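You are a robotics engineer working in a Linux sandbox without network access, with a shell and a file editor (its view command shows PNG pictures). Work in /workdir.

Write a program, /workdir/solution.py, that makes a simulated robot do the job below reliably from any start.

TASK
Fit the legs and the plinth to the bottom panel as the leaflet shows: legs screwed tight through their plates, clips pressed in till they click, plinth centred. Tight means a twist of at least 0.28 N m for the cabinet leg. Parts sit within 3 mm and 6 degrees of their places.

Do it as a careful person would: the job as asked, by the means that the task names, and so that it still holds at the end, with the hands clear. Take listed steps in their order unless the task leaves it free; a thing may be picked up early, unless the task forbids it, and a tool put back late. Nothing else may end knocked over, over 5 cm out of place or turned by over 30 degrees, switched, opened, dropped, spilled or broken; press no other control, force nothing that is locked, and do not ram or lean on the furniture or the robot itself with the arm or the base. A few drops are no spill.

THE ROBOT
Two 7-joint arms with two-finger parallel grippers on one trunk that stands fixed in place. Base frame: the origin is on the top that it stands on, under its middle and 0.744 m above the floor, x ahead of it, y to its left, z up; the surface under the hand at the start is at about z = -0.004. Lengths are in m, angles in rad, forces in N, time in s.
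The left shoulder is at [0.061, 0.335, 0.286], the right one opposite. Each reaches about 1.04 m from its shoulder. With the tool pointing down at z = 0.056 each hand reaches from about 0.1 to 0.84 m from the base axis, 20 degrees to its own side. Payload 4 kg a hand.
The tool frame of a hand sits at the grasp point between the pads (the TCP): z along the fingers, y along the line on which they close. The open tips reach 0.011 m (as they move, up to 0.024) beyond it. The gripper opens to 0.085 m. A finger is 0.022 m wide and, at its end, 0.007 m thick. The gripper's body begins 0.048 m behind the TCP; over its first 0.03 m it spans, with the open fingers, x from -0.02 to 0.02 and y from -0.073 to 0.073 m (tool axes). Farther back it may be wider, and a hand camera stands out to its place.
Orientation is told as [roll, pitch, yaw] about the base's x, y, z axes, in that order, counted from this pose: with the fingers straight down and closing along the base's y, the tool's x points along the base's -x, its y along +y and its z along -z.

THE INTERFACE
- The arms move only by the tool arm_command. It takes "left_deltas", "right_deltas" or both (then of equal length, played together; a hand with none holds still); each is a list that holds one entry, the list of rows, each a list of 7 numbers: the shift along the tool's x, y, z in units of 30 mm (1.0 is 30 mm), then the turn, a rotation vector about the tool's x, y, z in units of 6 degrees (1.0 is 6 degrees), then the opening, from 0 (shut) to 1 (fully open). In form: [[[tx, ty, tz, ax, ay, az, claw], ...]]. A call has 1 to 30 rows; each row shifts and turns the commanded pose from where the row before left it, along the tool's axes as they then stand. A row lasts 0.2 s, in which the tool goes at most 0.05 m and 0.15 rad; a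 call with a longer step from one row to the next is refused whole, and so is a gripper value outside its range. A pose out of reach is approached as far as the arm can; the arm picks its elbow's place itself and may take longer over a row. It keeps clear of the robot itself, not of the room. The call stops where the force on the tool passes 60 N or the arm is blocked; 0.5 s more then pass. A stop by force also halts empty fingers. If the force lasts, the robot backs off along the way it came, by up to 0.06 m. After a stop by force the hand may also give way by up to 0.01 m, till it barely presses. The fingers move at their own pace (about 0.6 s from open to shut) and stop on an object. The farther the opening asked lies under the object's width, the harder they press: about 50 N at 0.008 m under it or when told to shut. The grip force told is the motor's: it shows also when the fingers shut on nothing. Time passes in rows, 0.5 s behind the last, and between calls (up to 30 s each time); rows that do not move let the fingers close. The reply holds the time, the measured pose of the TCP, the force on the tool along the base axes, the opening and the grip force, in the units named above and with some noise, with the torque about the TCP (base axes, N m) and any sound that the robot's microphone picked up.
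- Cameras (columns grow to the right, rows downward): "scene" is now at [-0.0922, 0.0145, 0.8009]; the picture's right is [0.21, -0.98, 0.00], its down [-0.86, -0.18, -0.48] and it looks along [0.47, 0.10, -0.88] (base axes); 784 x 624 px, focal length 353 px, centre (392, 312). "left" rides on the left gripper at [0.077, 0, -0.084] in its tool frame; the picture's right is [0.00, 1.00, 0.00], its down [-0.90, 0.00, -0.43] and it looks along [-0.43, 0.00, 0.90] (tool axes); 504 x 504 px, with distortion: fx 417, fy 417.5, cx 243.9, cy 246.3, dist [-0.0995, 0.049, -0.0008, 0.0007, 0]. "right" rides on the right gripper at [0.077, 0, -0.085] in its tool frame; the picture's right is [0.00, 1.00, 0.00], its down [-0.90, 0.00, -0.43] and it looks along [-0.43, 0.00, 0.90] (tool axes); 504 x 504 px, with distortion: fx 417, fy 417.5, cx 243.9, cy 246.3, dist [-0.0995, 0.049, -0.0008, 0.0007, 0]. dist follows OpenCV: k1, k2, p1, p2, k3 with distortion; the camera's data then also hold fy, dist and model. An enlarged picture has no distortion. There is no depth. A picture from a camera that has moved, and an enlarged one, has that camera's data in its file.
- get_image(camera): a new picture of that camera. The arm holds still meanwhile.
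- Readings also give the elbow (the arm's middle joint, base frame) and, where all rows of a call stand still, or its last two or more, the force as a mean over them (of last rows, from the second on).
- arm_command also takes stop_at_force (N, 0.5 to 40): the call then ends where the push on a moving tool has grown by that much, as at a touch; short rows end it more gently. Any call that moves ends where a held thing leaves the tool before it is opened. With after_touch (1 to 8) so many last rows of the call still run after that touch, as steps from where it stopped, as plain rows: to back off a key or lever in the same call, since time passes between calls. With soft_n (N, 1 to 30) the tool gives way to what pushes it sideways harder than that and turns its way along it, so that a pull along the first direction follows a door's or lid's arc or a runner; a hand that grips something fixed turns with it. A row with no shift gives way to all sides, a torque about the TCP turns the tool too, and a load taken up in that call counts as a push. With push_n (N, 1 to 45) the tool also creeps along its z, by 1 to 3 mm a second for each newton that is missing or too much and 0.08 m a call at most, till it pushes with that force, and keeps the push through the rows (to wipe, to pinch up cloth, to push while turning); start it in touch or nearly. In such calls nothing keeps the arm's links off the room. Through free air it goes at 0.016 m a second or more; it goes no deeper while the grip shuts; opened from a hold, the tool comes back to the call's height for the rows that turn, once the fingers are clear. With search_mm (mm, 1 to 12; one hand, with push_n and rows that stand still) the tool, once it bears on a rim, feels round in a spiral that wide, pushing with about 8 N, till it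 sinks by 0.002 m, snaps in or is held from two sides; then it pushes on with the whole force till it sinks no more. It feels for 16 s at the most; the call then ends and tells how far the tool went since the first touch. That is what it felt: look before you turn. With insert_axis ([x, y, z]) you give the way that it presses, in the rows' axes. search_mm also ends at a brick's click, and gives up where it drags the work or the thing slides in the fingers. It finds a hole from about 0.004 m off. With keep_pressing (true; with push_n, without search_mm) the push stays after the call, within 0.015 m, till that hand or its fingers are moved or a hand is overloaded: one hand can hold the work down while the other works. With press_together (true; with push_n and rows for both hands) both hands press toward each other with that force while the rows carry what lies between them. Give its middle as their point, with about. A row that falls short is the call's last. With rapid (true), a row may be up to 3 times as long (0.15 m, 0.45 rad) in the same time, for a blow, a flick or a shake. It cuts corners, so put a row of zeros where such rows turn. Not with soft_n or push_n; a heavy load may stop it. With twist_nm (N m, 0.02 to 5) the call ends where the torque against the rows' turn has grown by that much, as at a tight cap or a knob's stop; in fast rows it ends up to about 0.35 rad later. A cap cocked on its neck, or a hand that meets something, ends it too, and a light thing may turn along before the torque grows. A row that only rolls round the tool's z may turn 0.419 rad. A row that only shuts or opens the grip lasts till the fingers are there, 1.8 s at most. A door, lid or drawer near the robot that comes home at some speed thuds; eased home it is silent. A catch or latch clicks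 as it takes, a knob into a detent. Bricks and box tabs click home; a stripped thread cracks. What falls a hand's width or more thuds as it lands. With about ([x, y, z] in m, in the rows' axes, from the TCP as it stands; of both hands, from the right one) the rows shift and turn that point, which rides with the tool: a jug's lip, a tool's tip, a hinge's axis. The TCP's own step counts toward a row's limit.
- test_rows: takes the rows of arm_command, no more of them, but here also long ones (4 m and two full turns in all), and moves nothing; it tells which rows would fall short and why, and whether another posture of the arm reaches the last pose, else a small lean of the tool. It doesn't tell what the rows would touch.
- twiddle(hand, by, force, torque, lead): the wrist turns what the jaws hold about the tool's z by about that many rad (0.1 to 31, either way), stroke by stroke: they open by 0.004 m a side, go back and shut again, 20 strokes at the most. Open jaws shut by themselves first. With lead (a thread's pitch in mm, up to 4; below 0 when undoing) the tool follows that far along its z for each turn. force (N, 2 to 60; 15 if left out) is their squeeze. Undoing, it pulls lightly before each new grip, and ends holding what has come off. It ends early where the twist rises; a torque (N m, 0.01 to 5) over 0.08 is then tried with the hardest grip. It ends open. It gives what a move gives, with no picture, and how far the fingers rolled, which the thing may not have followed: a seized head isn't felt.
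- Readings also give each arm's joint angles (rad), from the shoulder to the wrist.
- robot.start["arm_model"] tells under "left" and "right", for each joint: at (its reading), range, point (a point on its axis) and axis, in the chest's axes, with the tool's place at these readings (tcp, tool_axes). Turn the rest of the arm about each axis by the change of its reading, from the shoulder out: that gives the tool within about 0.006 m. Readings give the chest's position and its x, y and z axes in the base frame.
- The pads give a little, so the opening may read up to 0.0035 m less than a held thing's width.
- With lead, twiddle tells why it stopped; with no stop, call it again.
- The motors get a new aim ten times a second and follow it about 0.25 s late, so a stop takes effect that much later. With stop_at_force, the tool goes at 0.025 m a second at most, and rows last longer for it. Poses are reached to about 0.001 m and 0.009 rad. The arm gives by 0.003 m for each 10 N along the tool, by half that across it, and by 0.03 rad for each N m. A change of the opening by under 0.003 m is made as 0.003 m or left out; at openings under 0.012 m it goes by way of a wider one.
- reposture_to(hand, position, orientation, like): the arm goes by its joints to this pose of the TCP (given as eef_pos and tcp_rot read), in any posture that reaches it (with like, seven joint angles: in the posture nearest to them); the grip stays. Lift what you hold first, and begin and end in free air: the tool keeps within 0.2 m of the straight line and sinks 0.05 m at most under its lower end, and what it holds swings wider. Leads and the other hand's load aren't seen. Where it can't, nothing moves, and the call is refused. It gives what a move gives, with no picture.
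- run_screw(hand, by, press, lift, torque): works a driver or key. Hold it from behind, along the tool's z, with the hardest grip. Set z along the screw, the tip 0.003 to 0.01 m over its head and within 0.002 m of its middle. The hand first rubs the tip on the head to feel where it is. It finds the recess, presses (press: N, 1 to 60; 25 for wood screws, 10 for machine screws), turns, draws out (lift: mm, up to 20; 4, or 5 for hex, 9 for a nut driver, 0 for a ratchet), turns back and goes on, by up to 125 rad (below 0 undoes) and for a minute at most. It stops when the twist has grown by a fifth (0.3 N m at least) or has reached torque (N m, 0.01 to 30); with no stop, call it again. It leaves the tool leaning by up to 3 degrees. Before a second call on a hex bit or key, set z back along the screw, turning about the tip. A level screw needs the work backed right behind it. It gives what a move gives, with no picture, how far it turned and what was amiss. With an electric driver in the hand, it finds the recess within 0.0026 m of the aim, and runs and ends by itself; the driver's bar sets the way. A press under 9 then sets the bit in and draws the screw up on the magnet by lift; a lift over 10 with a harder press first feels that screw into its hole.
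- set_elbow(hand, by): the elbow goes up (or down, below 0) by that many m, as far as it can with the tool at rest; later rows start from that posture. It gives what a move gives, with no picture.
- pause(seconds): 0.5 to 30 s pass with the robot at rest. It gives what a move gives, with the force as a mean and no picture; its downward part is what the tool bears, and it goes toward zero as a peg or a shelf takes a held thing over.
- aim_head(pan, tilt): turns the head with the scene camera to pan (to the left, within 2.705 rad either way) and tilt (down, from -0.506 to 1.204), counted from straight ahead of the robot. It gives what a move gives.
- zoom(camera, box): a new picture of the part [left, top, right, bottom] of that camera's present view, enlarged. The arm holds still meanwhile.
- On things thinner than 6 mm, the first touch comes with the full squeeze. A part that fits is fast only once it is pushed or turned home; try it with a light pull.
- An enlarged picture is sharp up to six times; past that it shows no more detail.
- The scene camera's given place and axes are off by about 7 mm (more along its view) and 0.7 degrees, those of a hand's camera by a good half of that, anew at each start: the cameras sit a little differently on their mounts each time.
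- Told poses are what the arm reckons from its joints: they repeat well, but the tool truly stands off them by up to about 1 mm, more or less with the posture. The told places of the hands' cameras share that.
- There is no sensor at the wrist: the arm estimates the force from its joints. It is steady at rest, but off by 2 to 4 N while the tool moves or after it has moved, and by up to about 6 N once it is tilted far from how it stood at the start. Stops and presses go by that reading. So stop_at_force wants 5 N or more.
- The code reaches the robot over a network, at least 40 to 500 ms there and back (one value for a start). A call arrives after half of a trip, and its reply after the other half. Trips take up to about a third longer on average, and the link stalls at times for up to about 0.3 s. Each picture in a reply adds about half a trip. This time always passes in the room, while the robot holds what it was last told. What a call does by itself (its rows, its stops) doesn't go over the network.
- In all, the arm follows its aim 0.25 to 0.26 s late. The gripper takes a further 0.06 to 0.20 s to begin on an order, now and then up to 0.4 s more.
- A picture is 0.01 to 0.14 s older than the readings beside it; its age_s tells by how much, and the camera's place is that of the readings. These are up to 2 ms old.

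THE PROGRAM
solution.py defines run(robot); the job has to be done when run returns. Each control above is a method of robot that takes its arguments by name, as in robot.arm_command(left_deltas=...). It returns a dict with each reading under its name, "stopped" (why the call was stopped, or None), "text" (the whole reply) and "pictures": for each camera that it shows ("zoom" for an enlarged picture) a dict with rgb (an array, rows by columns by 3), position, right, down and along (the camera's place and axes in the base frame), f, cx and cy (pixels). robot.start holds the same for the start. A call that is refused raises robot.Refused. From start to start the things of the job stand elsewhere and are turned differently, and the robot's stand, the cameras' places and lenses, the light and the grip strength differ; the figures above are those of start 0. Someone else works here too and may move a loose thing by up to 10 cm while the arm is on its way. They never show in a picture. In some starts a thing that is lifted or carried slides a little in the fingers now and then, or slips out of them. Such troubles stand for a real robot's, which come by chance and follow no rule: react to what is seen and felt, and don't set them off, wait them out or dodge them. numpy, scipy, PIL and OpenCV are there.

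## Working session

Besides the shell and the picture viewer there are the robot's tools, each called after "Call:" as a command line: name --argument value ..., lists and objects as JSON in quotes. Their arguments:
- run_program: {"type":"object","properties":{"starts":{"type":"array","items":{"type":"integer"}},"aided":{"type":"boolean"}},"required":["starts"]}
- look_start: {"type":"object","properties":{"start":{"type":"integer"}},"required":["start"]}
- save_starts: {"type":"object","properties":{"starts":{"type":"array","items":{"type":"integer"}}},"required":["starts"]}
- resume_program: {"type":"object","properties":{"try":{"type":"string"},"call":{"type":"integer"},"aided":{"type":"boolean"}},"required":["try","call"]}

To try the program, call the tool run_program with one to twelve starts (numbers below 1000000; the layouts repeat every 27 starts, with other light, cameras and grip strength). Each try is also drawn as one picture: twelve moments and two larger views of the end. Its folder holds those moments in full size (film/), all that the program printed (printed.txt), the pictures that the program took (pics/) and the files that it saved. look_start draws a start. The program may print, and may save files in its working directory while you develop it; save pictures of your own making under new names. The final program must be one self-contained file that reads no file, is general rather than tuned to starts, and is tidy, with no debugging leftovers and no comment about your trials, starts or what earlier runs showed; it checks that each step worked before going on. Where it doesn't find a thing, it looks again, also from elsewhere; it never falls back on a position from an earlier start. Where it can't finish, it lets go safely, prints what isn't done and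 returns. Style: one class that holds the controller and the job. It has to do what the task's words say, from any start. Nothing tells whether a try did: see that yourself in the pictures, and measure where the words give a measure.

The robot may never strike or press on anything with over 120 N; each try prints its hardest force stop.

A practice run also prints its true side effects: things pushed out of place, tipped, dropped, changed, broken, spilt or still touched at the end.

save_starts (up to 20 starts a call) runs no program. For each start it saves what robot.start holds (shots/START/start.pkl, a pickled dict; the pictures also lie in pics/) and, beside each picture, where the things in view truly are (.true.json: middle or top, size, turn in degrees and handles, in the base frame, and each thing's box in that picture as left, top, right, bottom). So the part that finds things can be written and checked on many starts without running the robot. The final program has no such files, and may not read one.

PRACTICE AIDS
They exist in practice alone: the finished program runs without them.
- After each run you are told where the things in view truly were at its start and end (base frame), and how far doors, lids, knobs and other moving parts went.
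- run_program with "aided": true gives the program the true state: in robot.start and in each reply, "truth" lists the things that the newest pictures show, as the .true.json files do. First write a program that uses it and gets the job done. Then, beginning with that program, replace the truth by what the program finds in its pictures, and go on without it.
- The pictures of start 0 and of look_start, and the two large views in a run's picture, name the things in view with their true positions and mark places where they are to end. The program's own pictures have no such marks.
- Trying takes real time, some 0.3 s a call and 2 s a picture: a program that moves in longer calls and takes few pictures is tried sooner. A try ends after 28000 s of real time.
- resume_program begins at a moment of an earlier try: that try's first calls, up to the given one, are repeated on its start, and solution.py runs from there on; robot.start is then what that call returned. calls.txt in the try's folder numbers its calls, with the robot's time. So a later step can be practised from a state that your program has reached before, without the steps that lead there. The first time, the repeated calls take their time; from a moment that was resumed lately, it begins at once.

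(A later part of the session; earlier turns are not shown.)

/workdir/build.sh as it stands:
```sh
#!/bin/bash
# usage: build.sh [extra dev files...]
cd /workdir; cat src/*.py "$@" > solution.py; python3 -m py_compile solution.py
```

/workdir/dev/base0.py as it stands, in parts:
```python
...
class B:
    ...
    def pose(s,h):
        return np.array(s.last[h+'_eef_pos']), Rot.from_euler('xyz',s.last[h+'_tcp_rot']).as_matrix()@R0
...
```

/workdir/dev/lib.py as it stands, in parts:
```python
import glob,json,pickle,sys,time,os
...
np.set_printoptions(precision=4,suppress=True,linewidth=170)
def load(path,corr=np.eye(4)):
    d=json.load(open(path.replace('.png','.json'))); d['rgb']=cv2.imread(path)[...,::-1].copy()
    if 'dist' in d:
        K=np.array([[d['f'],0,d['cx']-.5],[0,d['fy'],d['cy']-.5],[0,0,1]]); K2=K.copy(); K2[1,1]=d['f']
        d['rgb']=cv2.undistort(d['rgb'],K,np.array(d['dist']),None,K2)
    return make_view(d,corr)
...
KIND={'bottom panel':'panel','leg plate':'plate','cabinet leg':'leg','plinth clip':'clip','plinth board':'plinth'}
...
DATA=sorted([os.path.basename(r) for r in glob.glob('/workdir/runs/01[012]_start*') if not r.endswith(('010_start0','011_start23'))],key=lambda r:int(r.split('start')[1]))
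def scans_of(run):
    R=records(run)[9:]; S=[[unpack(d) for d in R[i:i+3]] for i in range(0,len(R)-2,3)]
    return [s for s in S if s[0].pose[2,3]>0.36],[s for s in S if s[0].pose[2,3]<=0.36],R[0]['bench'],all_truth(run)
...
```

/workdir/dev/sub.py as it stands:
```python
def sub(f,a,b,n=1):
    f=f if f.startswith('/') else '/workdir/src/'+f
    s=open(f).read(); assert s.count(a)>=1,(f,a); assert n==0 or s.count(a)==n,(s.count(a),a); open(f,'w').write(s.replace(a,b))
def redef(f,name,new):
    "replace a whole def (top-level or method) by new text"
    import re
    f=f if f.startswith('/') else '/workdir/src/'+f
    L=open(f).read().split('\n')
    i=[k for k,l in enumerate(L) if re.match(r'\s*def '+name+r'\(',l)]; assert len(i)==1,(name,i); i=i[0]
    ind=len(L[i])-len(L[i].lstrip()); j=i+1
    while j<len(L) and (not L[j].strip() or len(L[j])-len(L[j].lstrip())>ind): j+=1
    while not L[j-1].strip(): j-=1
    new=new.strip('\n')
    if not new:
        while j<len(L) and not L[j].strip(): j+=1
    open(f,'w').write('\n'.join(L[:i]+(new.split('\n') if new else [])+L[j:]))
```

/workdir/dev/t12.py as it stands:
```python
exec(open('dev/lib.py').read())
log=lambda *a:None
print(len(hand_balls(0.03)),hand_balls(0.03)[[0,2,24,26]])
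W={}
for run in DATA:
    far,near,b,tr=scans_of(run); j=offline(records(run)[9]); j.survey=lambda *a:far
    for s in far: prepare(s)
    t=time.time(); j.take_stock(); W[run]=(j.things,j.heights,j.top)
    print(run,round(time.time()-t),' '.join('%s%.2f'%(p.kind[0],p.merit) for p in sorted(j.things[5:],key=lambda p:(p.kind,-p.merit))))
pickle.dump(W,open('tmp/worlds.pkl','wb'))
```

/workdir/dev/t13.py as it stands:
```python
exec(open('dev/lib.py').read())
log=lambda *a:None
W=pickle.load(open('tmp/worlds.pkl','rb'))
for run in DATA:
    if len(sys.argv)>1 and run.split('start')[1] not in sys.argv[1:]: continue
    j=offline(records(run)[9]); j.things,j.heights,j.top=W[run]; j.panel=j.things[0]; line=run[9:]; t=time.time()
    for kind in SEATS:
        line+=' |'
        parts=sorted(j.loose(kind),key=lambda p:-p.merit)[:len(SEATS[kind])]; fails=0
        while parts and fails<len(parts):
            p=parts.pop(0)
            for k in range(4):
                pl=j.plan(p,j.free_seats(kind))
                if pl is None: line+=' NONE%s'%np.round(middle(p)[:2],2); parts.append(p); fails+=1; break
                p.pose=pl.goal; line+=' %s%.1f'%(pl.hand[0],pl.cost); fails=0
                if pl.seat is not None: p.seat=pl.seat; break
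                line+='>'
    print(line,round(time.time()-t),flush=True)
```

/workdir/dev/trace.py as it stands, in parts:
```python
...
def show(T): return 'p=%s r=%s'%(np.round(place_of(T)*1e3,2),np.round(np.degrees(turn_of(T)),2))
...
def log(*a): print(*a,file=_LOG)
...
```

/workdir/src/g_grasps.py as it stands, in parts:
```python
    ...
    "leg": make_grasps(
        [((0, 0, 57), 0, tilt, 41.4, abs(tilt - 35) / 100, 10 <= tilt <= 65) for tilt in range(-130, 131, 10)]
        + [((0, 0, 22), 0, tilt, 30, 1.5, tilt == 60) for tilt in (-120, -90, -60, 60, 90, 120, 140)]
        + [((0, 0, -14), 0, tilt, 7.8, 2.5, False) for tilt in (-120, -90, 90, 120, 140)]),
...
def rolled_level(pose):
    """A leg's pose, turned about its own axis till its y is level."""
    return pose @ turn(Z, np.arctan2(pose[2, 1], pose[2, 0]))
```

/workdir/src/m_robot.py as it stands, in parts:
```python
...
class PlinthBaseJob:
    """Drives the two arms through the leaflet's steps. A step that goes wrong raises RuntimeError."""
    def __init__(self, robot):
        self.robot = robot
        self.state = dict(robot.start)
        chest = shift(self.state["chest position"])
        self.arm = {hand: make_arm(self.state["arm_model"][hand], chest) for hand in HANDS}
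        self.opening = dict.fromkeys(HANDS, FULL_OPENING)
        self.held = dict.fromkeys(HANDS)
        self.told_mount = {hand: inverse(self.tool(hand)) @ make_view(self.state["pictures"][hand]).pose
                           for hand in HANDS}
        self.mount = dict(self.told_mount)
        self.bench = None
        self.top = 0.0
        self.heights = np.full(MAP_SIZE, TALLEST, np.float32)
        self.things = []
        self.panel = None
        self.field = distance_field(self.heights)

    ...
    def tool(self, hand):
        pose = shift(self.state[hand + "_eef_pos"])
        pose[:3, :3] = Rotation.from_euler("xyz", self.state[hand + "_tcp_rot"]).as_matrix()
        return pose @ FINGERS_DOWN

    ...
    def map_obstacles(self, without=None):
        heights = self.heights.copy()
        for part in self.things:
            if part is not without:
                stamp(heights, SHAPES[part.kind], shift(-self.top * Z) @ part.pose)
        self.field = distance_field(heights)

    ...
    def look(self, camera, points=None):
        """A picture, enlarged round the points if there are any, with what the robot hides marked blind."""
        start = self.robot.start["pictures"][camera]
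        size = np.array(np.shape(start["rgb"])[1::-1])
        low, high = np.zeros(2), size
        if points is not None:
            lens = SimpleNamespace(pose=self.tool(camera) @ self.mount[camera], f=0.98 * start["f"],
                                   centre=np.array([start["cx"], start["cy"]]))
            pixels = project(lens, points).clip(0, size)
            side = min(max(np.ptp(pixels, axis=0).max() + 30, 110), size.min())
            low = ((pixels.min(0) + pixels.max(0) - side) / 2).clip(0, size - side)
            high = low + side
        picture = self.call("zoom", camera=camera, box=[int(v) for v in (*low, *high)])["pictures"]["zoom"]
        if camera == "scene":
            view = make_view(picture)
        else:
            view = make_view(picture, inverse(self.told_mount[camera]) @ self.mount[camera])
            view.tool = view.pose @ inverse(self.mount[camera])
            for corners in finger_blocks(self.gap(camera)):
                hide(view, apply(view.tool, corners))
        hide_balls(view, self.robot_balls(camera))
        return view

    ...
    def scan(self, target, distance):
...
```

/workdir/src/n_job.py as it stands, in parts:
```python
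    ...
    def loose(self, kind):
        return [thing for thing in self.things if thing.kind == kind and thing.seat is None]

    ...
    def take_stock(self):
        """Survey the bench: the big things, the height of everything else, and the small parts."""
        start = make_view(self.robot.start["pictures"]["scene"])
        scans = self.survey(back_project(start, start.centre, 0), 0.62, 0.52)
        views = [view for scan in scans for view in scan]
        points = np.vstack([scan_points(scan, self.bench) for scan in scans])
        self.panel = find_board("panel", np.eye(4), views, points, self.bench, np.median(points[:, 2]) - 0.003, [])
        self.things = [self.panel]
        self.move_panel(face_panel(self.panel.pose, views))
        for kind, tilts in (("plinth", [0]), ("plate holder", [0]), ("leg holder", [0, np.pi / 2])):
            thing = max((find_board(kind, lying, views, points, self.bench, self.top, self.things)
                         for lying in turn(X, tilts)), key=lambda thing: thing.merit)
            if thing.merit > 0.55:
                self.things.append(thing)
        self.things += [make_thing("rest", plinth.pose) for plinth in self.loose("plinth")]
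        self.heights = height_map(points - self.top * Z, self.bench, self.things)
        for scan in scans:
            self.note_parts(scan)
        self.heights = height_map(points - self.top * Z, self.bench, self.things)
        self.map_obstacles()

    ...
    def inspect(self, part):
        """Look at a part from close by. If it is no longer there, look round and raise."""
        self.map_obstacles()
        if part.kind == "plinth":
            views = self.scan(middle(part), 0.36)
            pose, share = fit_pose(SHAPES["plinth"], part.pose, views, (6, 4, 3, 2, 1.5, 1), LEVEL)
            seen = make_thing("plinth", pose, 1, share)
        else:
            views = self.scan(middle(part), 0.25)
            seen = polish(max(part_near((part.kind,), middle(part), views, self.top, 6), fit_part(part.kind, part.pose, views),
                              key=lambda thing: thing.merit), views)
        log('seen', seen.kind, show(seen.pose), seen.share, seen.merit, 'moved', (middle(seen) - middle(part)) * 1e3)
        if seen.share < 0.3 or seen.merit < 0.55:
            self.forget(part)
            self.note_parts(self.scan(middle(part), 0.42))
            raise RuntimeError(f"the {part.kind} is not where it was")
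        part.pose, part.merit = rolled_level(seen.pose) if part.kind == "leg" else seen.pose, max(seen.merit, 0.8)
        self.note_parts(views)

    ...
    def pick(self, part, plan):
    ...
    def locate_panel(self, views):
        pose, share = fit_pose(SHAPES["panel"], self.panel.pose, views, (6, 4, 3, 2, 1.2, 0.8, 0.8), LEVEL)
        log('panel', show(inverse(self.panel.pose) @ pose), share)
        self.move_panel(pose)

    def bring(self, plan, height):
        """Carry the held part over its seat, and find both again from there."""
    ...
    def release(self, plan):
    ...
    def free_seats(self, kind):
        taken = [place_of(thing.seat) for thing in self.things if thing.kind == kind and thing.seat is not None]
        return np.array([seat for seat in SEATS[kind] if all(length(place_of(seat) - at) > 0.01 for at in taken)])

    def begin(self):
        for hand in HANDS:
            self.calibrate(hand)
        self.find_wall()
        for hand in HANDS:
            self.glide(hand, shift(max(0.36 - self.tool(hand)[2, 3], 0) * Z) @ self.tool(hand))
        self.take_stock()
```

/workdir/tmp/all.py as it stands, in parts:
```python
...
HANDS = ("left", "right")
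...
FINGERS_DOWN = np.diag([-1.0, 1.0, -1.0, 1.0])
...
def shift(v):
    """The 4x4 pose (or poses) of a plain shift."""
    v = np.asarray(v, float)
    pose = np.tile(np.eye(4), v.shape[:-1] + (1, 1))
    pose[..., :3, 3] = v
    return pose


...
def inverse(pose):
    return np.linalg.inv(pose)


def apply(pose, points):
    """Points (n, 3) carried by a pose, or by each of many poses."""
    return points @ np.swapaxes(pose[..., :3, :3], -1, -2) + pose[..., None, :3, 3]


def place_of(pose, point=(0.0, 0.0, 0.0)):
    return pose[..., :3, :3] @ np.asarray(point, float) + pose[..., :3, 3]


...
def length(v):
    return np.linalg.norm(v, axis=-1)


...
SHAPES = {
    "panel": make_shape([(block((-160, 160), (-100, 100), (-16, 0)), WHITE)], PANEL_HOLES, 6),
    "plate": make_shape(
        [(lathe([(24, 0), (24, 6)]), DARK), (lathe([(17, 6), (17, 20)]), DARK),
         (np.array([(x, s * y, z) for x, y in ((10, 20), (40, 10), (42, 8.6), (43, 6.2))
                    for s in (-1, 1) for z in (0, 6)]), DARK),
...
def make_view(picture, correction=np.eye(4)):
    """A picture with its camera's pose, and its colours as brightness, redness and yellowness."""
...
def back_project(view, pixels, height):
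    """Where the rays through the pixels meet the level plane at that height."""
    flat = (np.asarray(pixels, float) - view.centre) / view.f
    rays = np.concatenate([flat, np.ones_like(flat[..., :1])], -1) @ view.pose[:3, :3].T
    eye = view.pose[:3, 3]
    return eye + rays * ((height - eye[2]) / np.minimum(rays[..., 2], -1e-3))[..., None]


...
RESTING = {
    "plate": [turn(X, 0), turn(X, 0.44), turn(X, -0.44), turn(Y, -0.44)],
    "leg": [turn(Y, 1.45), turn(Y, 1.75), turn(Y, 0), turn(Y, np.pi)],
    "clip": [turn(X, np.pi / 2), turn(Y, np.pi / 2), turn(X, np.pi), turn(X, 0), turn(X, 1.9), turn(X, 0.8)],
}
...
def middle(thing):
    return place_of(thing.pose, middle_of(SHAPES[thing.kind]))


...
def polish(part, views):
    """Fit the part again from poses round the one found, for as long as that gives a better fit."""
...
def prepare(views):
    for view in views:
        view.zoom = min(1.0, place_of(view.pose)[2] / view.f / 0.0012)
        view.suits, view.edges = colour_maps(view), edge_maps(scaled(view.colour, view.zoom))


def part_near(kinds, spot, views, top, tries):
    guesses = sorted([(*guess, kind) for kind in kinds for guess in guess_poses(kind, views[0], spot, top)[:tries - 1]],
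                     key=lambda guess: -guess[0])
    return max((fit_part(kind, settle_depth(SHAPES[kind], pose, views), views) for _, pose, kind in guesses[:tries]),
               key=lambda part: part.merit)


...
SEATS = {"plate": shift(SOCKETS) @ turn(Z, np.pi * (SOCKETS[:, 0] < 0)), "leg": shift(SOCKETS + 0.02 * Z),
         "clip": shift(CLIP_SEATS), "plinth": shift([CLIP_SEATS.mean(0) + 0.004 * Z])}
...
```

```bash
cd /workdir && python3 - <<'E'
s=open('dev/lib.py').read()
s=s.replace("for _f in sorted(glob.glob('/workdir/src/*.py')): exec(compile(open(_f).read(),_f,'exec'))","open('/workdir/tmp/all.py','w').write(''.join(open(_f).read() for _f in sorted(glob.glob('/workdir/src/*.py'))))\nexec(compile(open('/workdir/tmp/all.py').read(),'/workdir/tmp/all.py','exec'))")
open('dev/lib.py','w').write(s)
E
cat dev/truthmap.py dev/e3.py; time python3 dev/t12.py
```

```text
KIND={'bottom panel':'panel','leg plate':'plate','cabinet leg':'leg','plinth clip':'clip','plinth board':'plinth'}
TR={}
_look2=PlinthBaseJob.look
def _l2(self,*a,**k):
    v=_look2(self,*a,**k)
    for t in self.state.get('truth') or []: TR[(t['name'],tuple(t.get('centre',())))]=t
    return v
PlinthBaseJob.look=_l2
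def truth_map(j,parts=True):
    j.heights[:]=0
    for t in TR.values():
        if 'size' not in t or max(t['size'])>0.6 or (not parts and t['name'] in KIND): continue
        s=np.array(t['size'])*500
        if t['tilt'] not in(0,180): s[:2]=s.max()
        top=t['foot_top_z'][1]*1e3
        stamp(j.heights,make_shape([(block((-s[0],s[0]),(-s[1],s[1]),(-20,top)),0)],spacing=20),shift([*t['centre'][:2],-j.top])@turn(Z,np.radians(t['yaw'])))
    j.map_obstacles()
def run(robot):
    j=PlinthBaseJob(robot)
    for h in HANDS: log('cal',h,j.calibrate(h),show(j.mount[h]@inverse(j.told_mount[h])))
    j.find_wall(); b=j.bench; log(b)
    for h in HANDS:
        T=j.tool(h); j.glide(h,shift((0.36-T[2,3])*Z)@T)
    v=make_view(robot.start['pictures']['scene']); g=back_project(v,v.centre,0)
    j.survey(g,0.62,0.52)
    truth_map(j); _pickle.dump(list(TR.values()),open('truth.pkl','wb'))
    ts=[t for t in TR.values() if KIND.get(t['name']) in('plate','leg','clip')]
    odd=[t for t in ts if t['name']=='plinth clip' or t['tilt'] not in(0,83) or (t['name']=='cabinet leg' and t['tilt']==0)]
    for t in odd[:5]:
        try: j.scan(np.array(t['centre']),0.25)
        except RuntimeError as e: log('FAIL',t['centre'],e)
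55 [[-0.006   0.0183  0.0198  0.004 ]
 [ 0.006   0.0183  0.0198  0.004 ]
 [-0.006  -0.0183  0.0198  0.004 ]
 [ 0.006  -0.0183  0.0198  0.004 ]]
011_start0 12 c1.02 c0.89 l0.86 l0.78 l0.76 l0.75 l0.54 l0.53 p0.98 p0.96 p0.96 p0.94
012_start2 13 c1.08 c0.97 l0.83 l0.82 l0.80 l0.78 p1.22 p1.22 p1.17 p0.96 p0.44
011_start4 10 c1.18 c1.06 l0.88 l0.81 l0.79 l0.71 l0.66 p1.11 p1.04 p1.03 p0.99
011_start5 11 c0.88 c0.78 l0.96 l0.83 l0.83 l0.68 l0.56 p1.11 p1.10 p1.08 p1.07
011_start9 12 c1.24 c1.19 l0.79 l0.78 l0.78 l0.75 l0.41 p1.05 p0.99 p0.88 p0.80
010_start10 11 c1.25 c1.20 l0.89 l0.87 l0.85 l0.85 l0.58 p1.12 p1.10 p1.00 p0.95
011_start12 10 c0.94 c0.82 l0.97 l0.82 l0.76 l0.75 p1.21 p1.19 p1.03 p0.95
012_start14 12 c1.20 c1.19 l0.86 l0.82 l0.79 l0.77 l0.65 l0.43 p1.22 p1.17 p1.14 p1.11
011_start15 17 c0.94 c0.92 l0.89 l0.86 l0.79 l0.69 l0.44 p1.17 p1.15 p0.98 p0.92
011_start16 12 c0.85 l0.83 l0.82 l0.79 l0.75 p1.19 p1.09 p0.92 p0.91
011_start18 11 c1.22 c1.13 l0.92 l0.86 l0.81 l0.71 p1.10 p1.10 p1.08 p0.91
010_start19 10 c1.20 c1.12 l0.81 l0.76 l0.76 l0.68 p1.18 p1.12 p1.11 p1.09 p0.48
011_start20 10 c1.19 c1.07 l0.94 l0.87 l0.87 l0.86 l0.70 l0.43 p1.19 p1.13 p1.11 p1.09
010_start21 9 c1.21 c0.84 l0.97 l0.89 l0.89 l0.82 p1.14 p1.12 p1.05 p0.98
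011_start22 8 c1.19 c1.15 l0.94 l0.80 l0.80 l0.70 p1.19 p1.11 p1.10 p0.84
012_start23 11 c1.20 c1.07 l0.81 l0.78 l0.75 l0.69 l0.57 p1.14 p1.09 p1.09 p1.07
011_start24 9 c0.98 c0.76 l0.88 l0.82 l0.78 l0.65 l0.47 p1.04 p1.03 p0.91 p0.90
real	3m23.600s
user	3m32.087s
sys	0m1.499s
```

```bash
cd /workdir && time timeout 570 python3 dev/t13.py
```

```text
0 | l0.6 l0.9 l0.7 l0.9 | l5.1> l0.6 l6.0> l0.7 r6.1> l0.8 l3.5 | l7.4> l2.6 l9.6> r3.2 | l0.3 7
2 | r0.9 l0.4 l0.6 r0.5 | r1.0 r5.7> r0.8 r1.3 r2.9 | l6.0> r2.1 l7.1> r2.8 | l0.2 5
4 | l0.7 l0.6 l1.0 l1.2 | r2.3 l6.1> r0.7 r5.5> r0.7 r5.2> r0.8 | NONE[0.37 0.73] NONE[0.16 0.46] | r1.2 6
5 | l0.9 r0.7 r0.6 l2.4 | r0.9 r6.0> r0.6 l1.9 r5.7> r0.9 | NONE[0.28 0.62] NONE[0.46 0.7 ] | l3.2 5
9 | l0.6 r1.0 l0.8 l0.5 | r1.3 r0.9 r5.3> l0.9 r1.2 | l7.7> l3.0 r7.3> l3.0 | r0.2 5
10 | l2.8 r1.3 l0.6 l3.5 | l5.1> l0.6 r0.7 r0.9 l5.3> l1.0 | l6.0> l2.6 NONE[0.08 0.05] | r0.3 5
12 | r0.9 r1.0 l0.4 l0.7 | r2.2 r3.1 r1.2 NONE[ 0.21 -0.48] | l2.0 r0.7 | l0.3 3
14 | l1.2 l0.7 r0.9 l1.0 | r1.8 l3.7 r0.9 r5.7> r0.8 | NONE[0.59 0.32] NONE[0.83 0.51] | l0.8 4
15 | l0.5 r0.6 r0.6 l0.8 | r6.3> l1.1 l5.6> r0.9 l5.3> r0.9 NONE[ 0.37 -0.1 ] | l6.7> l1.8 l7.1> r2.1 | r0.4 7
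16 | l0.6 l0.5 l1.0 r1.3 | l5.4> l0.6 r5.6> l0.8 r1.5 r1.2 | NONE[0.19 0.21] | l0.4 5
18 | r1.0 l0.5 l0.4 r1.5 | r2.9 l2.7 r7.3> l0.9 NONE[ 0.03 -0.2 ] | l7.1> r2.3 l8.2> l4.0 | r0.2 6
19 | l0.4 l0.9 l0.5 r0.8 | r6.7> l0.8 l1.5 l1.0 l5.7> l0.6 | r6.2> r1.7 NONE[0.4  0.26] | l0.3 5
20 | l0.9 l0.7 l1.1 l1.3 | r5.3> r0.7 r1.0 l2.4 l5.0> l1.0 | l5.9> r1.4 l6.0> l1.9 | l0.5 6
21 | l0.7 l0.9 l0.6 l1.1 | r0.8 l0.9 r0.8 r5.1> l0.7 | l2.6 NONE[0.42 1.05] | l0.3 3
22 | l0.7 l0.8 l0.4 l1.3 | r6.3> r0.6 l1.0 r5.5> r0.8 l1.4 | NONE[0.72 0.46] NONE[0.27 0.56] | l0.6 6
23 | l0.9 l0.8 l0.8 l0.5 | r5.4> r0.8 l1.1 l5.4> l0.7 r2.3 | l6.9> l2.2 l8.2> r3.8 | l0.2 6
24 | l0.9 l1.0 l0.8 l1.6 | r5.3> r0.7 r0.9 l1.3 l4.2 | NONE[0.31 0.75] NONE[0.5  0.58] | r1.2 4
real	1m28.377s
user	2m33.458s
sys	0m7.401s
```

```bash
cd /workdir && cat > dev/t14.py <<'E'
exec(open('dev/lib.py').read())
W=pickle.load(open('tmp/worlds.pkl','rb'))
for run in DATA:
    things,heights,top=W[run]
    for kind in sys.argv[1:]:
      for p in sorted([t for t in things if t.kind==kind],key=lambda p:-p.merit)[:len(SEATS[kind])]:
        d=min(length(middle(p)-middle(q)) for q in things if q is not p and q.kind in RESTING)
        print(run[9:],kind,np.round(middle(p)-top*Z,3),'up in part',np.round(p.pose[2,:3],2),'merit %.2f near %.3f'%(p.merit,d))
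E
python3 dev/t14.py clip; python3 dev/t14.py leg | awk '{print}' | grep -v "0.99 *0\. *-\?0.1" | head -50
```

```text
0 clip [0.734 0.117 0.007] up in part [ 0.01  1.   -0.02] merit 1.02 near 0.187
0 clip [0.553 0.341 0.011] up in part [-0.06  0.97 -0.25] merit 0.89 near 0.131
2 clip [0.504 0.105 0.006] up in part [0.   1.   0.01] merit 1.08 near 0.113
2 clip [0.505 0.268 0.007] up in part [-0.02  1.   -0.  ] merit 0.97 near 0.163
4 clip [0.372 0.733 0.005] up in part [0.02 1.   0.04] merit 1.18 near 0.099
4 clip [0.165 0.465 0.004] up in part [ 0.07  1.   -0.  ] merit 1.06 near 0.114
5 clip [0.284 0.616 0.008] up in part [0.   1.   0.02] merit 0.88 near 0.193
5 clip [0.457 0.701 0.004] up in part [-0.01  1.   -0.01] merit 0.78 near 0.142
9 clip [ 0.112 -0.113  0.006] up in part [0.01 1.   0.04] merit 1.24 near 0.179
9 clip [0.144 0.063 0.007] up in part [0.05 1.   0.06] merit 1.19 near 0.159
10 clip [0.392 0.485 0.01 ] up in part [0.   1.   0.06] merit 1.25 near 0.155
10 clip [0.079 0.048 0.009] up in part [0.02 1.   0.03] merit 1.20 near 0.173
12 clip [0.09  0.198 0.01 ] up in part [0.04 1.   0.  ] merit 0.94 near 0.156
12 clip [0.236 0.142 0.023] up in part [-0.04  0.02  1.  ] merit 0.82 near 0.155
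14 clip [0.593 0.316 0.007] up in part [0.02 1.   0.01] merit 1.20 near 0.201
14 clip [0.826 0.512 0.007] up in part [0.04 1.   0.02] merit 1.19 near 0.141
15 clip [0.08  0.537 0.007] up in part [ 0.03  1.   -0.  ] merit 0.94 near 0.079
15 clip [0.088 0.459 0.01 ] up in part [ 0.02  1.   -0.08] merit 0.92 near 0.079
16 clip [0.188 0.209 0.006] up in part [-0.23  0.87 -0.44] merit 0.85 near 0.087
18 clip [0.345 0.369 0.007] up in part [-0.01  1.    0.01] merit 1.22 near 0.106
18 clip [0.411 0.064 0.009] up in part [0.02 1.   0.  ] merit 1.13 near 0.149
19 clip [0.191 0.049 0.009] up in part [-0.03  1.    0.  ] merit 1.20 near 0.236
19 clip [0.398 0.26  0.014] up in part [ 0.03  1.   -0.05] merit 1.12 near 0.108
20 clip [0.37  1.018 0.011] up in part [0.   1.   0.02] merit 1.19 near 0.109
20 clip [0.125 0.946 0.011] up in part [0.01 1.   0.01] merit 1.07 near 0.147
21 clip [0.178 0.52  0.009] up in part [ 0.    1.   -0.01] merit 1.21 near 0.224
21 clip [0.422 1.047 0.002] up in part [-0.    1.    0.02] merit 0.84 near 0.127
22 clip [0.724 0.463 0.007] up in part [0.04 1.   0.02] merit 1.19 near 0.259
22 clip [0.27  0.56  0.009] up in part [0.01 1.   0.03] merit 1.15 near 0.110
23 clip [0.822 0.43  0.008] up in part [-0.01  1.    0.03] merit 1.20 near 0.186
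23 clip [0.399 0.435 0.007] up in part [0.02 1.   0.  ] merit 1.07 near 0.176
24 clip [0.312 0.749 0.01 ] up in part [-0.    1.    0.03] merit 0.98 near 0.208
24 clip [0.496 0.579 0.001] up in part [-0.05  1.   -0.  ] merit 0.76 near 0.079
0 leg [ 0.327 -0.055  0.01 ] up in part [-0.99  0.02  0.1 ] merit 0.86 near 0.208
0 leg [ 0.102 -0.118  0.012] up in part [-0.99  0.08  0.09] merit 0.78 near 0.146
0 leg [0.024 0.129 0.009] up in part [-0.99  0.01  0.14] merit 0.76 near 0.207
0 leg [0.178 0.269 0.012] up in part [-0.99 -0.08  0.06] merit 0.75 near 0.207
2 leg [ 0.295 -0.55   0.013] up in part [-1.   -0.03  0.06] merit 0.83 near 0.148
2 leg [ 0.526 -0.328  0.011] up in part [-0.99  0.04  0.09] merit 0.82 near 0.199
2 leg [ 0.493 -0.524  0.01 ] up in part [-0.98  0.1   0.17] merit 0.80 near 0.179
2 leg [ 0.191 -0.445  0.008] up in part [-0.99  0.03  0.12] merit 0.78 near 0.148
4 leg [0.387 0.125 0.014] up in part [-0.95 -0.08  0.32] merit 0.88 near 0.108
4 leg [0.458 0.045 0.008] up in part [-0.99  0.05  0.09] merit 0.81 near 0.108
4 leg [0.103 0.158 0.01 ] up in part [-0.98 -0.02  0.18] merit 0.79 near 0.115
4 leg [0.156 0.056 0.009] up in part [-0.98 -0.21  0.07] merit 0.71 near 0.115
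5 leg [ 0.307 -0.187  0.013] up in part [-0.98 -0.05  0.17] merit 0.96 near 0.139
5 leg [0.038 0.106 0.013] up in part [-0.99 -0.    0.1 ] merit 0.83 near 0.284
5 leg [ 0.175 -0.143  0.011] up in part [-0.99 -0.03  0.1 ] merit 0.83 near 0.139
5 leg [0.397 0.002 0.014] up in part [-1.    0.08  0.06] merit 0.68 near 0.210
9 leg [ 0.197 -0.366  0.047] up in part [ 0.07 -0.    1.  ] merit 0.79 near 0.058
9 leg [ 0.414 -0.352  0.008] up in part [-0.98  0.08  0.17] merit 0.78 near 0.087
9 leg [ 0.442 -0.435  0.011] up in part [-1.    0.01  0.1 ] merit 0.75 near 0.087
10 leg [ 0.204 -0.116  0.013] up in part [-0.99 -0.01  0.11] merit 0.89 near 0.152
10 leg [ 0.199 -0.269  0.013] up in part [-0.99  0.03  0.16] merit 0.87 near 0.152
10 leg [ 0.381 -0.422  0.011] up in part [-0.98  0.05  0.2 ] merit 0.85 near 0.135
10 leg [ 0.438 -0.162  0.01 ] up in part [-0.99  0.03  0.13] merit 0.85 near 0.238
12 leg [ 0.442 -0.293  0.013] up in part [-0.96  0.24  0.11] merit 0.97 near 0.287
12 leg [ 0.225 -0.567  0.009] up in part [-0.98  0.02  0.2 ] merit 0.82 near 0.085
12 leg [ 0.341 -0.562  0.017] up in part [-1.    0.05 -0.01] merit 0.76 near 0.116
12 leg [ 0.206 -0.484  0.01 ] up in part [-0.99  0.12  0.09] merit 0.75 near 0.085
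14 leg [0.212 0.271 0.013] up in part [-0.99  0.01  0.11] merit 0.86 near 0.114
14 leg [0.35  0.021 0.012] up in part [-0.99 -0.    0.13] merit 0.82 near 0.071
14 leg [0.371 0.089 0.014] up in part [-1.   -0.02  0.09] merit 0.79 near 0.071
14 leg [0.134 0.189 0.012] up in part [-0.99  0.1   0.1 ] merit 0.77 near 0.114
15 leg [ 0.32  -0.359  0.016] up in part [-0.99 -0.04 -0.09] merit 0.89 near 0.266
15 leg [ 0.403 -0.066  0.019] up in part [-0.99  0.02 -0.14] merit 0.86 near 0.045
15 leg [ 0.047 -0.158  0.01 ] up in part [-1.   -0.05  0.07] merit 0.79 near 0.217
15 leg [ 0.373 -0.098  0.01 ] up in part [-0.99  0.09  0.09] merit 0.69 near 0.045
16 leg [ 0.288 -0.32   0.014] up in part [-0.98  0.06  0.17] merit 0.83 near 0.140
16 leg [ 0.32  -0.611  0.014] up in part [-0.99 -0.09  0.11] merit 0.82 near 0.166
16 leg [ 0.026 -0.498  0.015] up in part [-1.   -0.04  0.07] merit 0.79 near 0.314
16 leg [ 0.346 -0.447  0.012] up in part [-0.99  0.03  0.11] merit 0.75 near 0.140
18 leg [ 0.342 -0.556  0.011] up in part [-0.98 -0.13  0.17] merit 0.92 near 0.195
18 leg [ 0.462 -0.282  0.016] up in part [-1.   -0.05  0.01] merit 0.86 near 0.105
18 leg [ 0.429 -0.381  0.013] up in part [-0.99  0.15  0.03] merit 0.81 near 0.105
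18 leg [ 0.03  -0.203  0.008] up in part [-0.98  0.14  0.1 ] merit 0.71 near 0.369
19 leg [ 0.389 -0.176  0.012] up in part [-0.99  0.03  0.15] merit 0.81 near 0.065
19 leg [ 0.351 -0.123  0.016] up in part [-0.99 -0.03  0.13] merit 0.76 near 0.065
19 leg [ 0.102 -0.186  0.013] up in part [-0.99 -0.12  0.11] merit 0.76 near 0.226
19 leg [ 0.242 -0.363  0.011] up in part [-0.99 -0.01  0.12] merit 0.68 near 0.121
20 leg [0.174 0.239 0.013] up in part [-0.98 -0.04  0.2 ] merit 0.94 near 0.177
20 leg [0.404 0.08  0.012] up in part [-0.99 -0.08  0.11] merit 0.87 near 0.135
20 leg [0.456 0.279 0.018] up in part [-0.99 -0.08 -0.06] merit 0.87 near 0.098
```

```bash
cd /workdir && cat dev/t11.py; timeout 500 python3 dev/t11.py near 2>&1 | cut -c1-420 | head -40; head -5 runs/012_start2/calls.txt; python3 -c "
import pickle
print(pickle.load(open('runs/012_start2/truth.pkl','rb'))[:3])"
```

```text
exec(open('dev/lib.py').read())
B=pickle.load(open('tmp/boards.pkl','rb')); good=[];bad=[];ims=[]
for run in DATA:
    far,near,b,tr=scans_of(run); things,top,H=B[run]; t=time.time()
    M=cells_round(-9*(X+Y),9*(X+Y))[1]; open_ground=np.maximum(H*(H>0)*(cv2.dilate(H,np.ones((41,41)))>0.09),0.01*((M@b.way[:2]<b.front+0.02)|(M@b.way[:2]>b.back-0.03)|(np.abs((M-things[0].pose[:2,3])@b.along[:2])>0.58)))
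    T=[x for x in tr if KIND.get(x['name']) in('plate','leg','clip')]; best=[0]*len(T); n=0
    for s in (far if sys.argv[1]=='far' else near):
        prepare(s)
        for p in find_parts(s,things,open_ground,top):
            n+=1; c=place_of(p.pose,middle_of(SHAPES[p.kind])); e=[length(c-x['centre']) if KIND[x['name']]==p.kind else 1 for x in T]; k=np.argmin(e)
            tilt=np.degrees(np.arccos(p.pose[2,2]))
            ok=e[k]<0.012 and abs(tilt-T[k]['tilt'])<15
            (good if ok else bad).append((p.merit,p.share))
            if e[k]<0.012: best[k]=max(best[k],p.merit)
            if (not ok and p.merit>0.55) or (ok and p.merit<0.6):
                im=draw(s[0],[(SHAPES[p.kind],p.pose)],2); u=project(s[0],c)*2; im=cv2.getRectSubPix(im,(200,200) if sys.argv[1]=='far' else (300,300),tuple(u.clip(0,1000)))
                cv2.putText(im,'%s %s %s %.2f %.2f'%(run[9:],'ok' if ok else 'BAD',p.kind,p.merit,p.share),(2,12),0,0.42,(255,0,0),1); ims.append(im)
    print(run[9:],n,round(time.time()-t,1),' '.join('%s%.2f'%(KIND[x['name']][0],m) for x,m in zip(T,best) if m or sys.argv[1]=='far'))
print(len(good),np.percentile(good,[1,5,25,50,90],axis=0).T,len(bad),np.percentile(bad,[50,90,95,99],axis=0).T); sheet(ims[:48],8,size=200)
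0 3 0.9 p0.87 c1.03 c1.10
2 3 2.5 p0.95 c0.79
4 5 2.2 p0.90 p1.07 l0.76 c1.15 c1.27
5 2 0.5 c0.91 c0.99
9 5 1.4 l0.84 l0.88 c1.16 c1.15
10 8 2.5 p0.76 l0.89 l0.76 c1.28 c1.19 p0.99 p1.11
12 8 3.6 p1.10 p0.92 p1.18 c1.08 c0.97
14 4 1.2 p0.61 p0.97 c1.29 c1.25
15 6 4.0 l0.56 l0.51 c1.06 c0.98
16 10 5.1 p1.01 p1.14 p1.03 p0.99 c1.02 c1.05
18 10 3.4 p0.78 p1.06 p1.06 p1.10 l0.70 l0.70 c1.25 c1.19
19 3 0.9 p1.20 c1.15 c1.19
20 3 1.1 p0.78 c1.19 c1.27
21 6 1.7 p0.69 p1.05 c1.16 c1.18
22 4 1.3 l1.11 c1.16 c1.23 p1.12
23 5 1.9 p1.22 p0.90 p0.95 c1.18 c1.15
24 4 1.2 p0.82 p0.79 c1.08 c1.12
87 [[0.5092 0.5977 0.8764 1.032  1.1946]
 [0.3796 0.4571 0.6161 0.6686 0.7703]] 2 [[0.623  0.634  0.6354 0.6365]
 [0.4419 0.4718 0.4755 0.4785]]
1 1.0 s arm_command
2 1.1 s zoom
3 1.5 s zoom
4 1.6 s zoom
5 2.9 s arm_command
[{'name': 'bottom panel', 'centre': [0.259, -0.166, 0.008], 'size': [0.32, 0.2, 0.016], 'yaw': 71.0, 'tilt': 0, 'foot_top_z': [0.0, 0.016]}, {'name': 'leg plate', 'centre': [0.21, 0.286, 0.014], 'size': [0.067, 0.048, 0.028], 'yaw': 20.0, 'tilt': 0, 'foot_top_z': [0.0, 0.028]}, {'name': 'leg plate', 'centre': [0.396, 0.139, 0.02], 'size': [0.067, 0.048, 0.028], 'yaw': -81.0, 'tilt': 0, 'foot_top_z': [0.006, 0.034]}]
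```

```bash
cd /workdir && cat > dev/t15.py <<'E'
exec(open('dev/lib.py').read())
W=pickle.load(open('tmp/worlds.pkl','rb'))
for run in DATA:
    far,near,b,tr=scans_of(run); things,H,top=W[run]
    P=[t for t in tr if t['name']=='bottom panel'][0]
    line='%s top %.1f pxy %s'%(run[9:],(top-P['foot_top_z'][0])*1e3,np.round((middle(things[0])-P['centre'])[:2]*1e3,1))
    T=[x for x in tr if KIND.get(x['name']) in('plate','leg','clip')]
    for s in near:
        prepare(s); g=back_project(s[0],s[0].centre,top+0.01)
        t=min(T,key=lambda x:length(g-x['centre'])); k=KIND[t['name']]
        p=polish(part_near((k,),np.array(t['centre']),s,top,6),s)
        line+=' | %s%s %s low %.1f'%(s[0].camera[0],k[0],np.round((middle(p)-t['centre'])*1e3,1),(apply(p.pose,SHAPES[k].corners)[:,2].min()-t['foot_top_z'][0])*1e3)
    print(line.replace('  ',' '))
E
python3 dev/t15.py
```

```text
0 top 2.2 pxy [ 3.1 -1.1] | lc [ 1.2 -1. -0.2] low 0.0 | lc [ 1.2 -0.4 -0.6] low -1.3
2 top 2.4 pxy [1.5 0.7] | lc [-0.4 0.8 0.3] low -0.8 | lc [0.7 0.6 1. ] low 0.4
4 top 1.9 pxy [-1.3 0.6] | ll [ -1.3 -2.3 -11.8] low 13.1 | lc [ 0.3 0.5 -0.9] low -1.7 | lc [ 0.2 -0.1 1.2] low 0.6
5 top 0.1 pxy [ 1.2 -1.2] | lc [ 1. -0.5 -0.6] low -1.4 | lc [ 1. -0.1 1. ] low 0.1
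9 top 0.8 pxy [0.6 1.5] | rl [-3. -0.9 -3.8] low -1.8 | rc [0.3 0.8 1. ] low 0.2 | rc [-0.3 0.8 0.8] low 0.1
10 top 1.7 pxy [-0.6 -0.5] | rl [ 0. -0.1 -1.2] low 0.1 | lc [-0.8 -0.3 0.2] low 0.5 | lc [-0.8 -0.2 -0.9] low -0.8 | lp [ 0.1 0.4 -0.9] low 0.3
12 top 2.6 pxy [-1. -0.8] | lp [-0.3 0.5 -1.4] low 1.6 | lc [ 0.5 0.5 -0.1] low -1.6 | lc [ 0.5 -0.3 0.1] low -0.4
14 top 2.9 pxy [-0.2 -3.6] | lc [-0. -1.7 1.1] low 1.4 | lc [-0. -1.8 0.9] low 1.1
15 top 1.1 pxy [0.7 0.3] | rl [ 0.9 0.4 -2.9] low -0.3 | lc [0.7 0.4 0. ] low -0.1 | lc [ 0.5 -0.3 0. ] low 0.2
16 top 0.5 pxy [ 1. -1.6] | lp [-0.6 0.7 -2.2] low 7.5 | lp [-0.2 1.4 -1.8] low 7.8 | lc [-0.2 0.8 1.4] low 0.0 | lc [-0.5 0.7 0.9] low -0.0
18 top -0.3 pxy [0.1 0.5] | lp [ 0.3 -0.1 -2.9] low 5.4 | lp [ 0.5 0.1 -2.2] low 8.2 | ll [ 0.6 0.6 -0.5] low -1.1 | lc [-0.2 0.  0.5] low 0.5 | lc [0.2 1. 1. ] low 1.2
19 top 1.6 pxy [ 0.1 -0.3] | lc [-0.1 0.5 1.1] low 0.1 | lc [0.9 0.8 1.6] low 0.5
20 top 0.6 pxy [0.6 3.2] | lc [-0.7 1.3 -0.2] low 0.2 | lc [-0.4 1.4 -0.1] low 0.3
21 top 1.0 pxy [0.5 0. ] | lp [-0.3 -0.6 -0.5] low 9.3 | lc [-0.4 -0.5 0.1] low -0.7 | lc [0.6 0.7 0.9] low -0.2
22 top -0.4 pxy [-1.7 1.4] | rl [ 0.6 -0.  0.2] low 0.2 | lc [-0.2 0.  0.4] low -0.4 | lc [-0.4 0.5 0.6] low 0.0
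23 top 1.6 pxy [ 0.2 -1.3] | lp [-0.2 -0.4 -0.9] low 2.8 | lc [-0.7 -0.5 0.4] low 0.7 | lc [-0.2 -0.  0.6] low 1.0
24 top -0.1 pxy [0.8 0. ] | lc [-1.1 0.1 3.5] low 2.5 | lc [-0.3 -0.7 2.9] low 2.3
```

```bash
cd /workdir && python3 - <<'E'
exec(open('dev/sub.py').read())
sub('m_robot.py','''        self.told_mount = {hand: inverse(self.tool(hand)) @ make_view(self.state["pictures"][hand]).pose
                           for hand in HANDS}
''','''        self.first = {camera: make_view(picture) for camera, picture in self.state["pictures"].items()}
        self.told_mount = {hand: inverse(self.tool(hand)) @ self.first[hand].pose for hand in HANDS}
''')
sub('m_robot.py','''        start = self.robot.start["pictures"][camera]
        size = np.array(np.shape(start["rgb"])[1::-1])
''','''        size = self.first[camera].size
''')
sub('m_robot.py','''f=0.98 * start["f"],
                                   centre=np.array([start["cx"], start["cy"]]))''','''f=0.98 * self.first[camera].f,
                                   centre=self.first[camera].centre)''')
sub('n_job.py','''        start = make_view(self.robot.start["pictures"]["scene"])
''','''        start = self.first["scene"]
''')
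sub('g_grasps.py','''abs(tilt - 35) / 100, 10 <= tilt <= 65) for tilt in range(-130, 131, 10)]
        + [((0, 0, 22), 0, tilt, 30, 1.5, tilt == 60)''','''abs(tilt + 35) / 100, -50 <= tilt <= -10) for tilt in range(-130, 131, 10)]
        + [((0, 0, 22), 0, tilt, 30, 1.5, False)''')
sub('n_job.py','''        part.pose, part.merit = rolled_level(seen.pose) if part.kind == "leg" else seen.pose, max(seen.merit, 0.8)
''','''        pose = rolled_level(seen.pose) if part.kind == "leg" else seen.pose
        sunk = self.top - apply(pose, SHAPES[part.kind].corners)[:, 2].min()
        part.pose, part.merit = shift(max(sunk, 0) * Z) @ pose, max(seen.merit, 0.8)
''')
sub('n_job.py','''        self.take_stock()
''','''        self.take_stock()
        self.locate_panel(self.scan(middle(self.panel), 0.34))
''')
E
cat >> dev/trace.py <<'E'
def checkpoint(j,tag=''):
    d={a:b for a,b in vars(j).items() if a not in('robot','field','first','state')}
    d['first']={c:SimpleNamespace(pose=v.pose,f=v.f,centre=v.centre,size=v.size) for c,v in j.first.items()}
    d['state']={a:b for a,b in j.state.items() if a!='pictures'}; d['heights']=cv2.imencode('.png',(j.heights*1e4).astype(np.uint16))[1]
    _pickle.dump(d,open('ck_%d.pkl'%_N[0],'wb')); log('CHECKPOINT',_N[0],tag)
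def restore(robot,run,n):
    j=PlinthBaseJob.__new__(PlinthBaseJob); vars(j).update(_pickle.load(open('/workdir/runs/%s/ck_%d.pkl'%(run,n),'rb')))
    j.heights=cv2.imdecode(j.heights,-1).astype(np.float32)*1e-4
    j.robot=robot; j.state.update(robot.start); j.map_obstacles(); _N[0]=n
    return j
E
cat > dev/e4.py <<'E'
def descend(j,hand,goal):
    s=j.line(hand,shift(-0.003*Z)@goal,0.0015,stop_at_force=8)
    log('SHORT',(place_of(j.tool(hand))-place_of(goal))*1e3,s)
def run(robot):
    j=PlinthBaseJob(robot); j.begin()
    for k in range(4):
        checkpoint(j,'plate')
        p=max(j.loose('plate'),key=lambda p:p.merit); j.inspect(p)
        plan=j.plan(p,j.free_seats('plate')); log('plan',plan.hand,plan.cost,show(plan.grasp@FINGERS_DOWN))
        j.pick(p,plan); goal=j.bring(plan,0.014); descend(j,plan.hand,goal)
        j.release(plan).seat=plan.seat
    checkpoint(j,'legs')
E
./build.sh dev/trace.py dev/e4.py
```

```text
(no output)
```

Call:
run_program --starts '[2,23]' --aided true

```text
start 2: the program ran to its end; ended at 215 s after 163 calls; force stops 0; side effects: none; picture: runs/013_start2/film.png
truly, at the start (base frame, m): bottom panel middle [0.259, -0.166, 0.008], turned 71.0 degrees; leg plate middle [0.21, 0.286, 0.014], turned 20.0 degrees; leg plate middle [0.396, 0.139, 0.02], turned -81.0 degrees; leg plate middle [0.139, 0.06, 0.014], turned 176.0 degrees; leg plate middle [0.565, -0.025, 0.014], turned -1.0 degrees; plinth board middle [0.49, -0.116, 0.044], turned -75.0 degrees; cabinet leg middle [0.523, -0.327, 0.016], turned 29.0 degrees; cabinet leg middle [0.19, -0.448, 0.016], turned -4.0 degrees; cabinet leg middle [0.293, -0.552, 0.016], turned 134.0 degrees; cabinet leg middle [0.496, -0.525, 0.016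], turned -30.0 degrees; plinth clip middle [0.508, 0.267, 0.009], turned -69.0 degrees; plinth clip middle [0.502, 0.104, 0.009], turned -32.0 degrees; plinth rest middle [0.49, -0.116, 0.013], turned -75.0 degrees; bush plate middle [0.448, -0.754, 0.006], turned -81.0 degrees; leg holder middle [0.396, -0.433, 0.02], turned -81.0 degrees; jig fence middle [0.54, -0.795, 0.007], turned -81.0 degrees
truly, at the end (base frame, m): bottom panel middle [0.259, -0.166, 0.008], turned 71.0 degrees; leg plate middle [0.25, -0.035, 0.022], turned 72.0 degrees; leg plate middle [0.268, -0.297, 0.022], turned -108.0 degrees; leg plate middle [0.346, -0.067, 0.022], turned 72.0 degrees; leg plate middle [0.173, -0.265, 0.022], turned -109.0 degrees; plinth board middle [0.49, -0.116, 0.044], turned -75.0 degrees; cabinet leg middle [0.523, -0.327, 0.016], turned 29.0 degrees; cabinet leg middle [0.19, -0.448, 0.016], turned -4.0 degrees; cabinet leg middle [0.293, -0.552, 0.016], turned 134.0 degrees; cabinet leg middle [0.496, -0.525, 0.016], turned -30.0 degrees; plinth clip middle [0.502, 0.104, 0.009], turned -32.0 degrees; leg holder middle [0.396, -0.433, 0.02], turned -81.0 degrees; plinth rest middle [0.49, -0.116, 0.013], turned -75.0 degrees; leaflet middle [0.686, -0.357, 0.132], turned -81.0 degrees

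start 23: the program ran to its end; ended at 285 s after 174 calls; force stops 0; side effects: none; picture: runs/013_start23/film.png
truly, at the start (base frame, m): 
truly, at the end (base frame, m):
```

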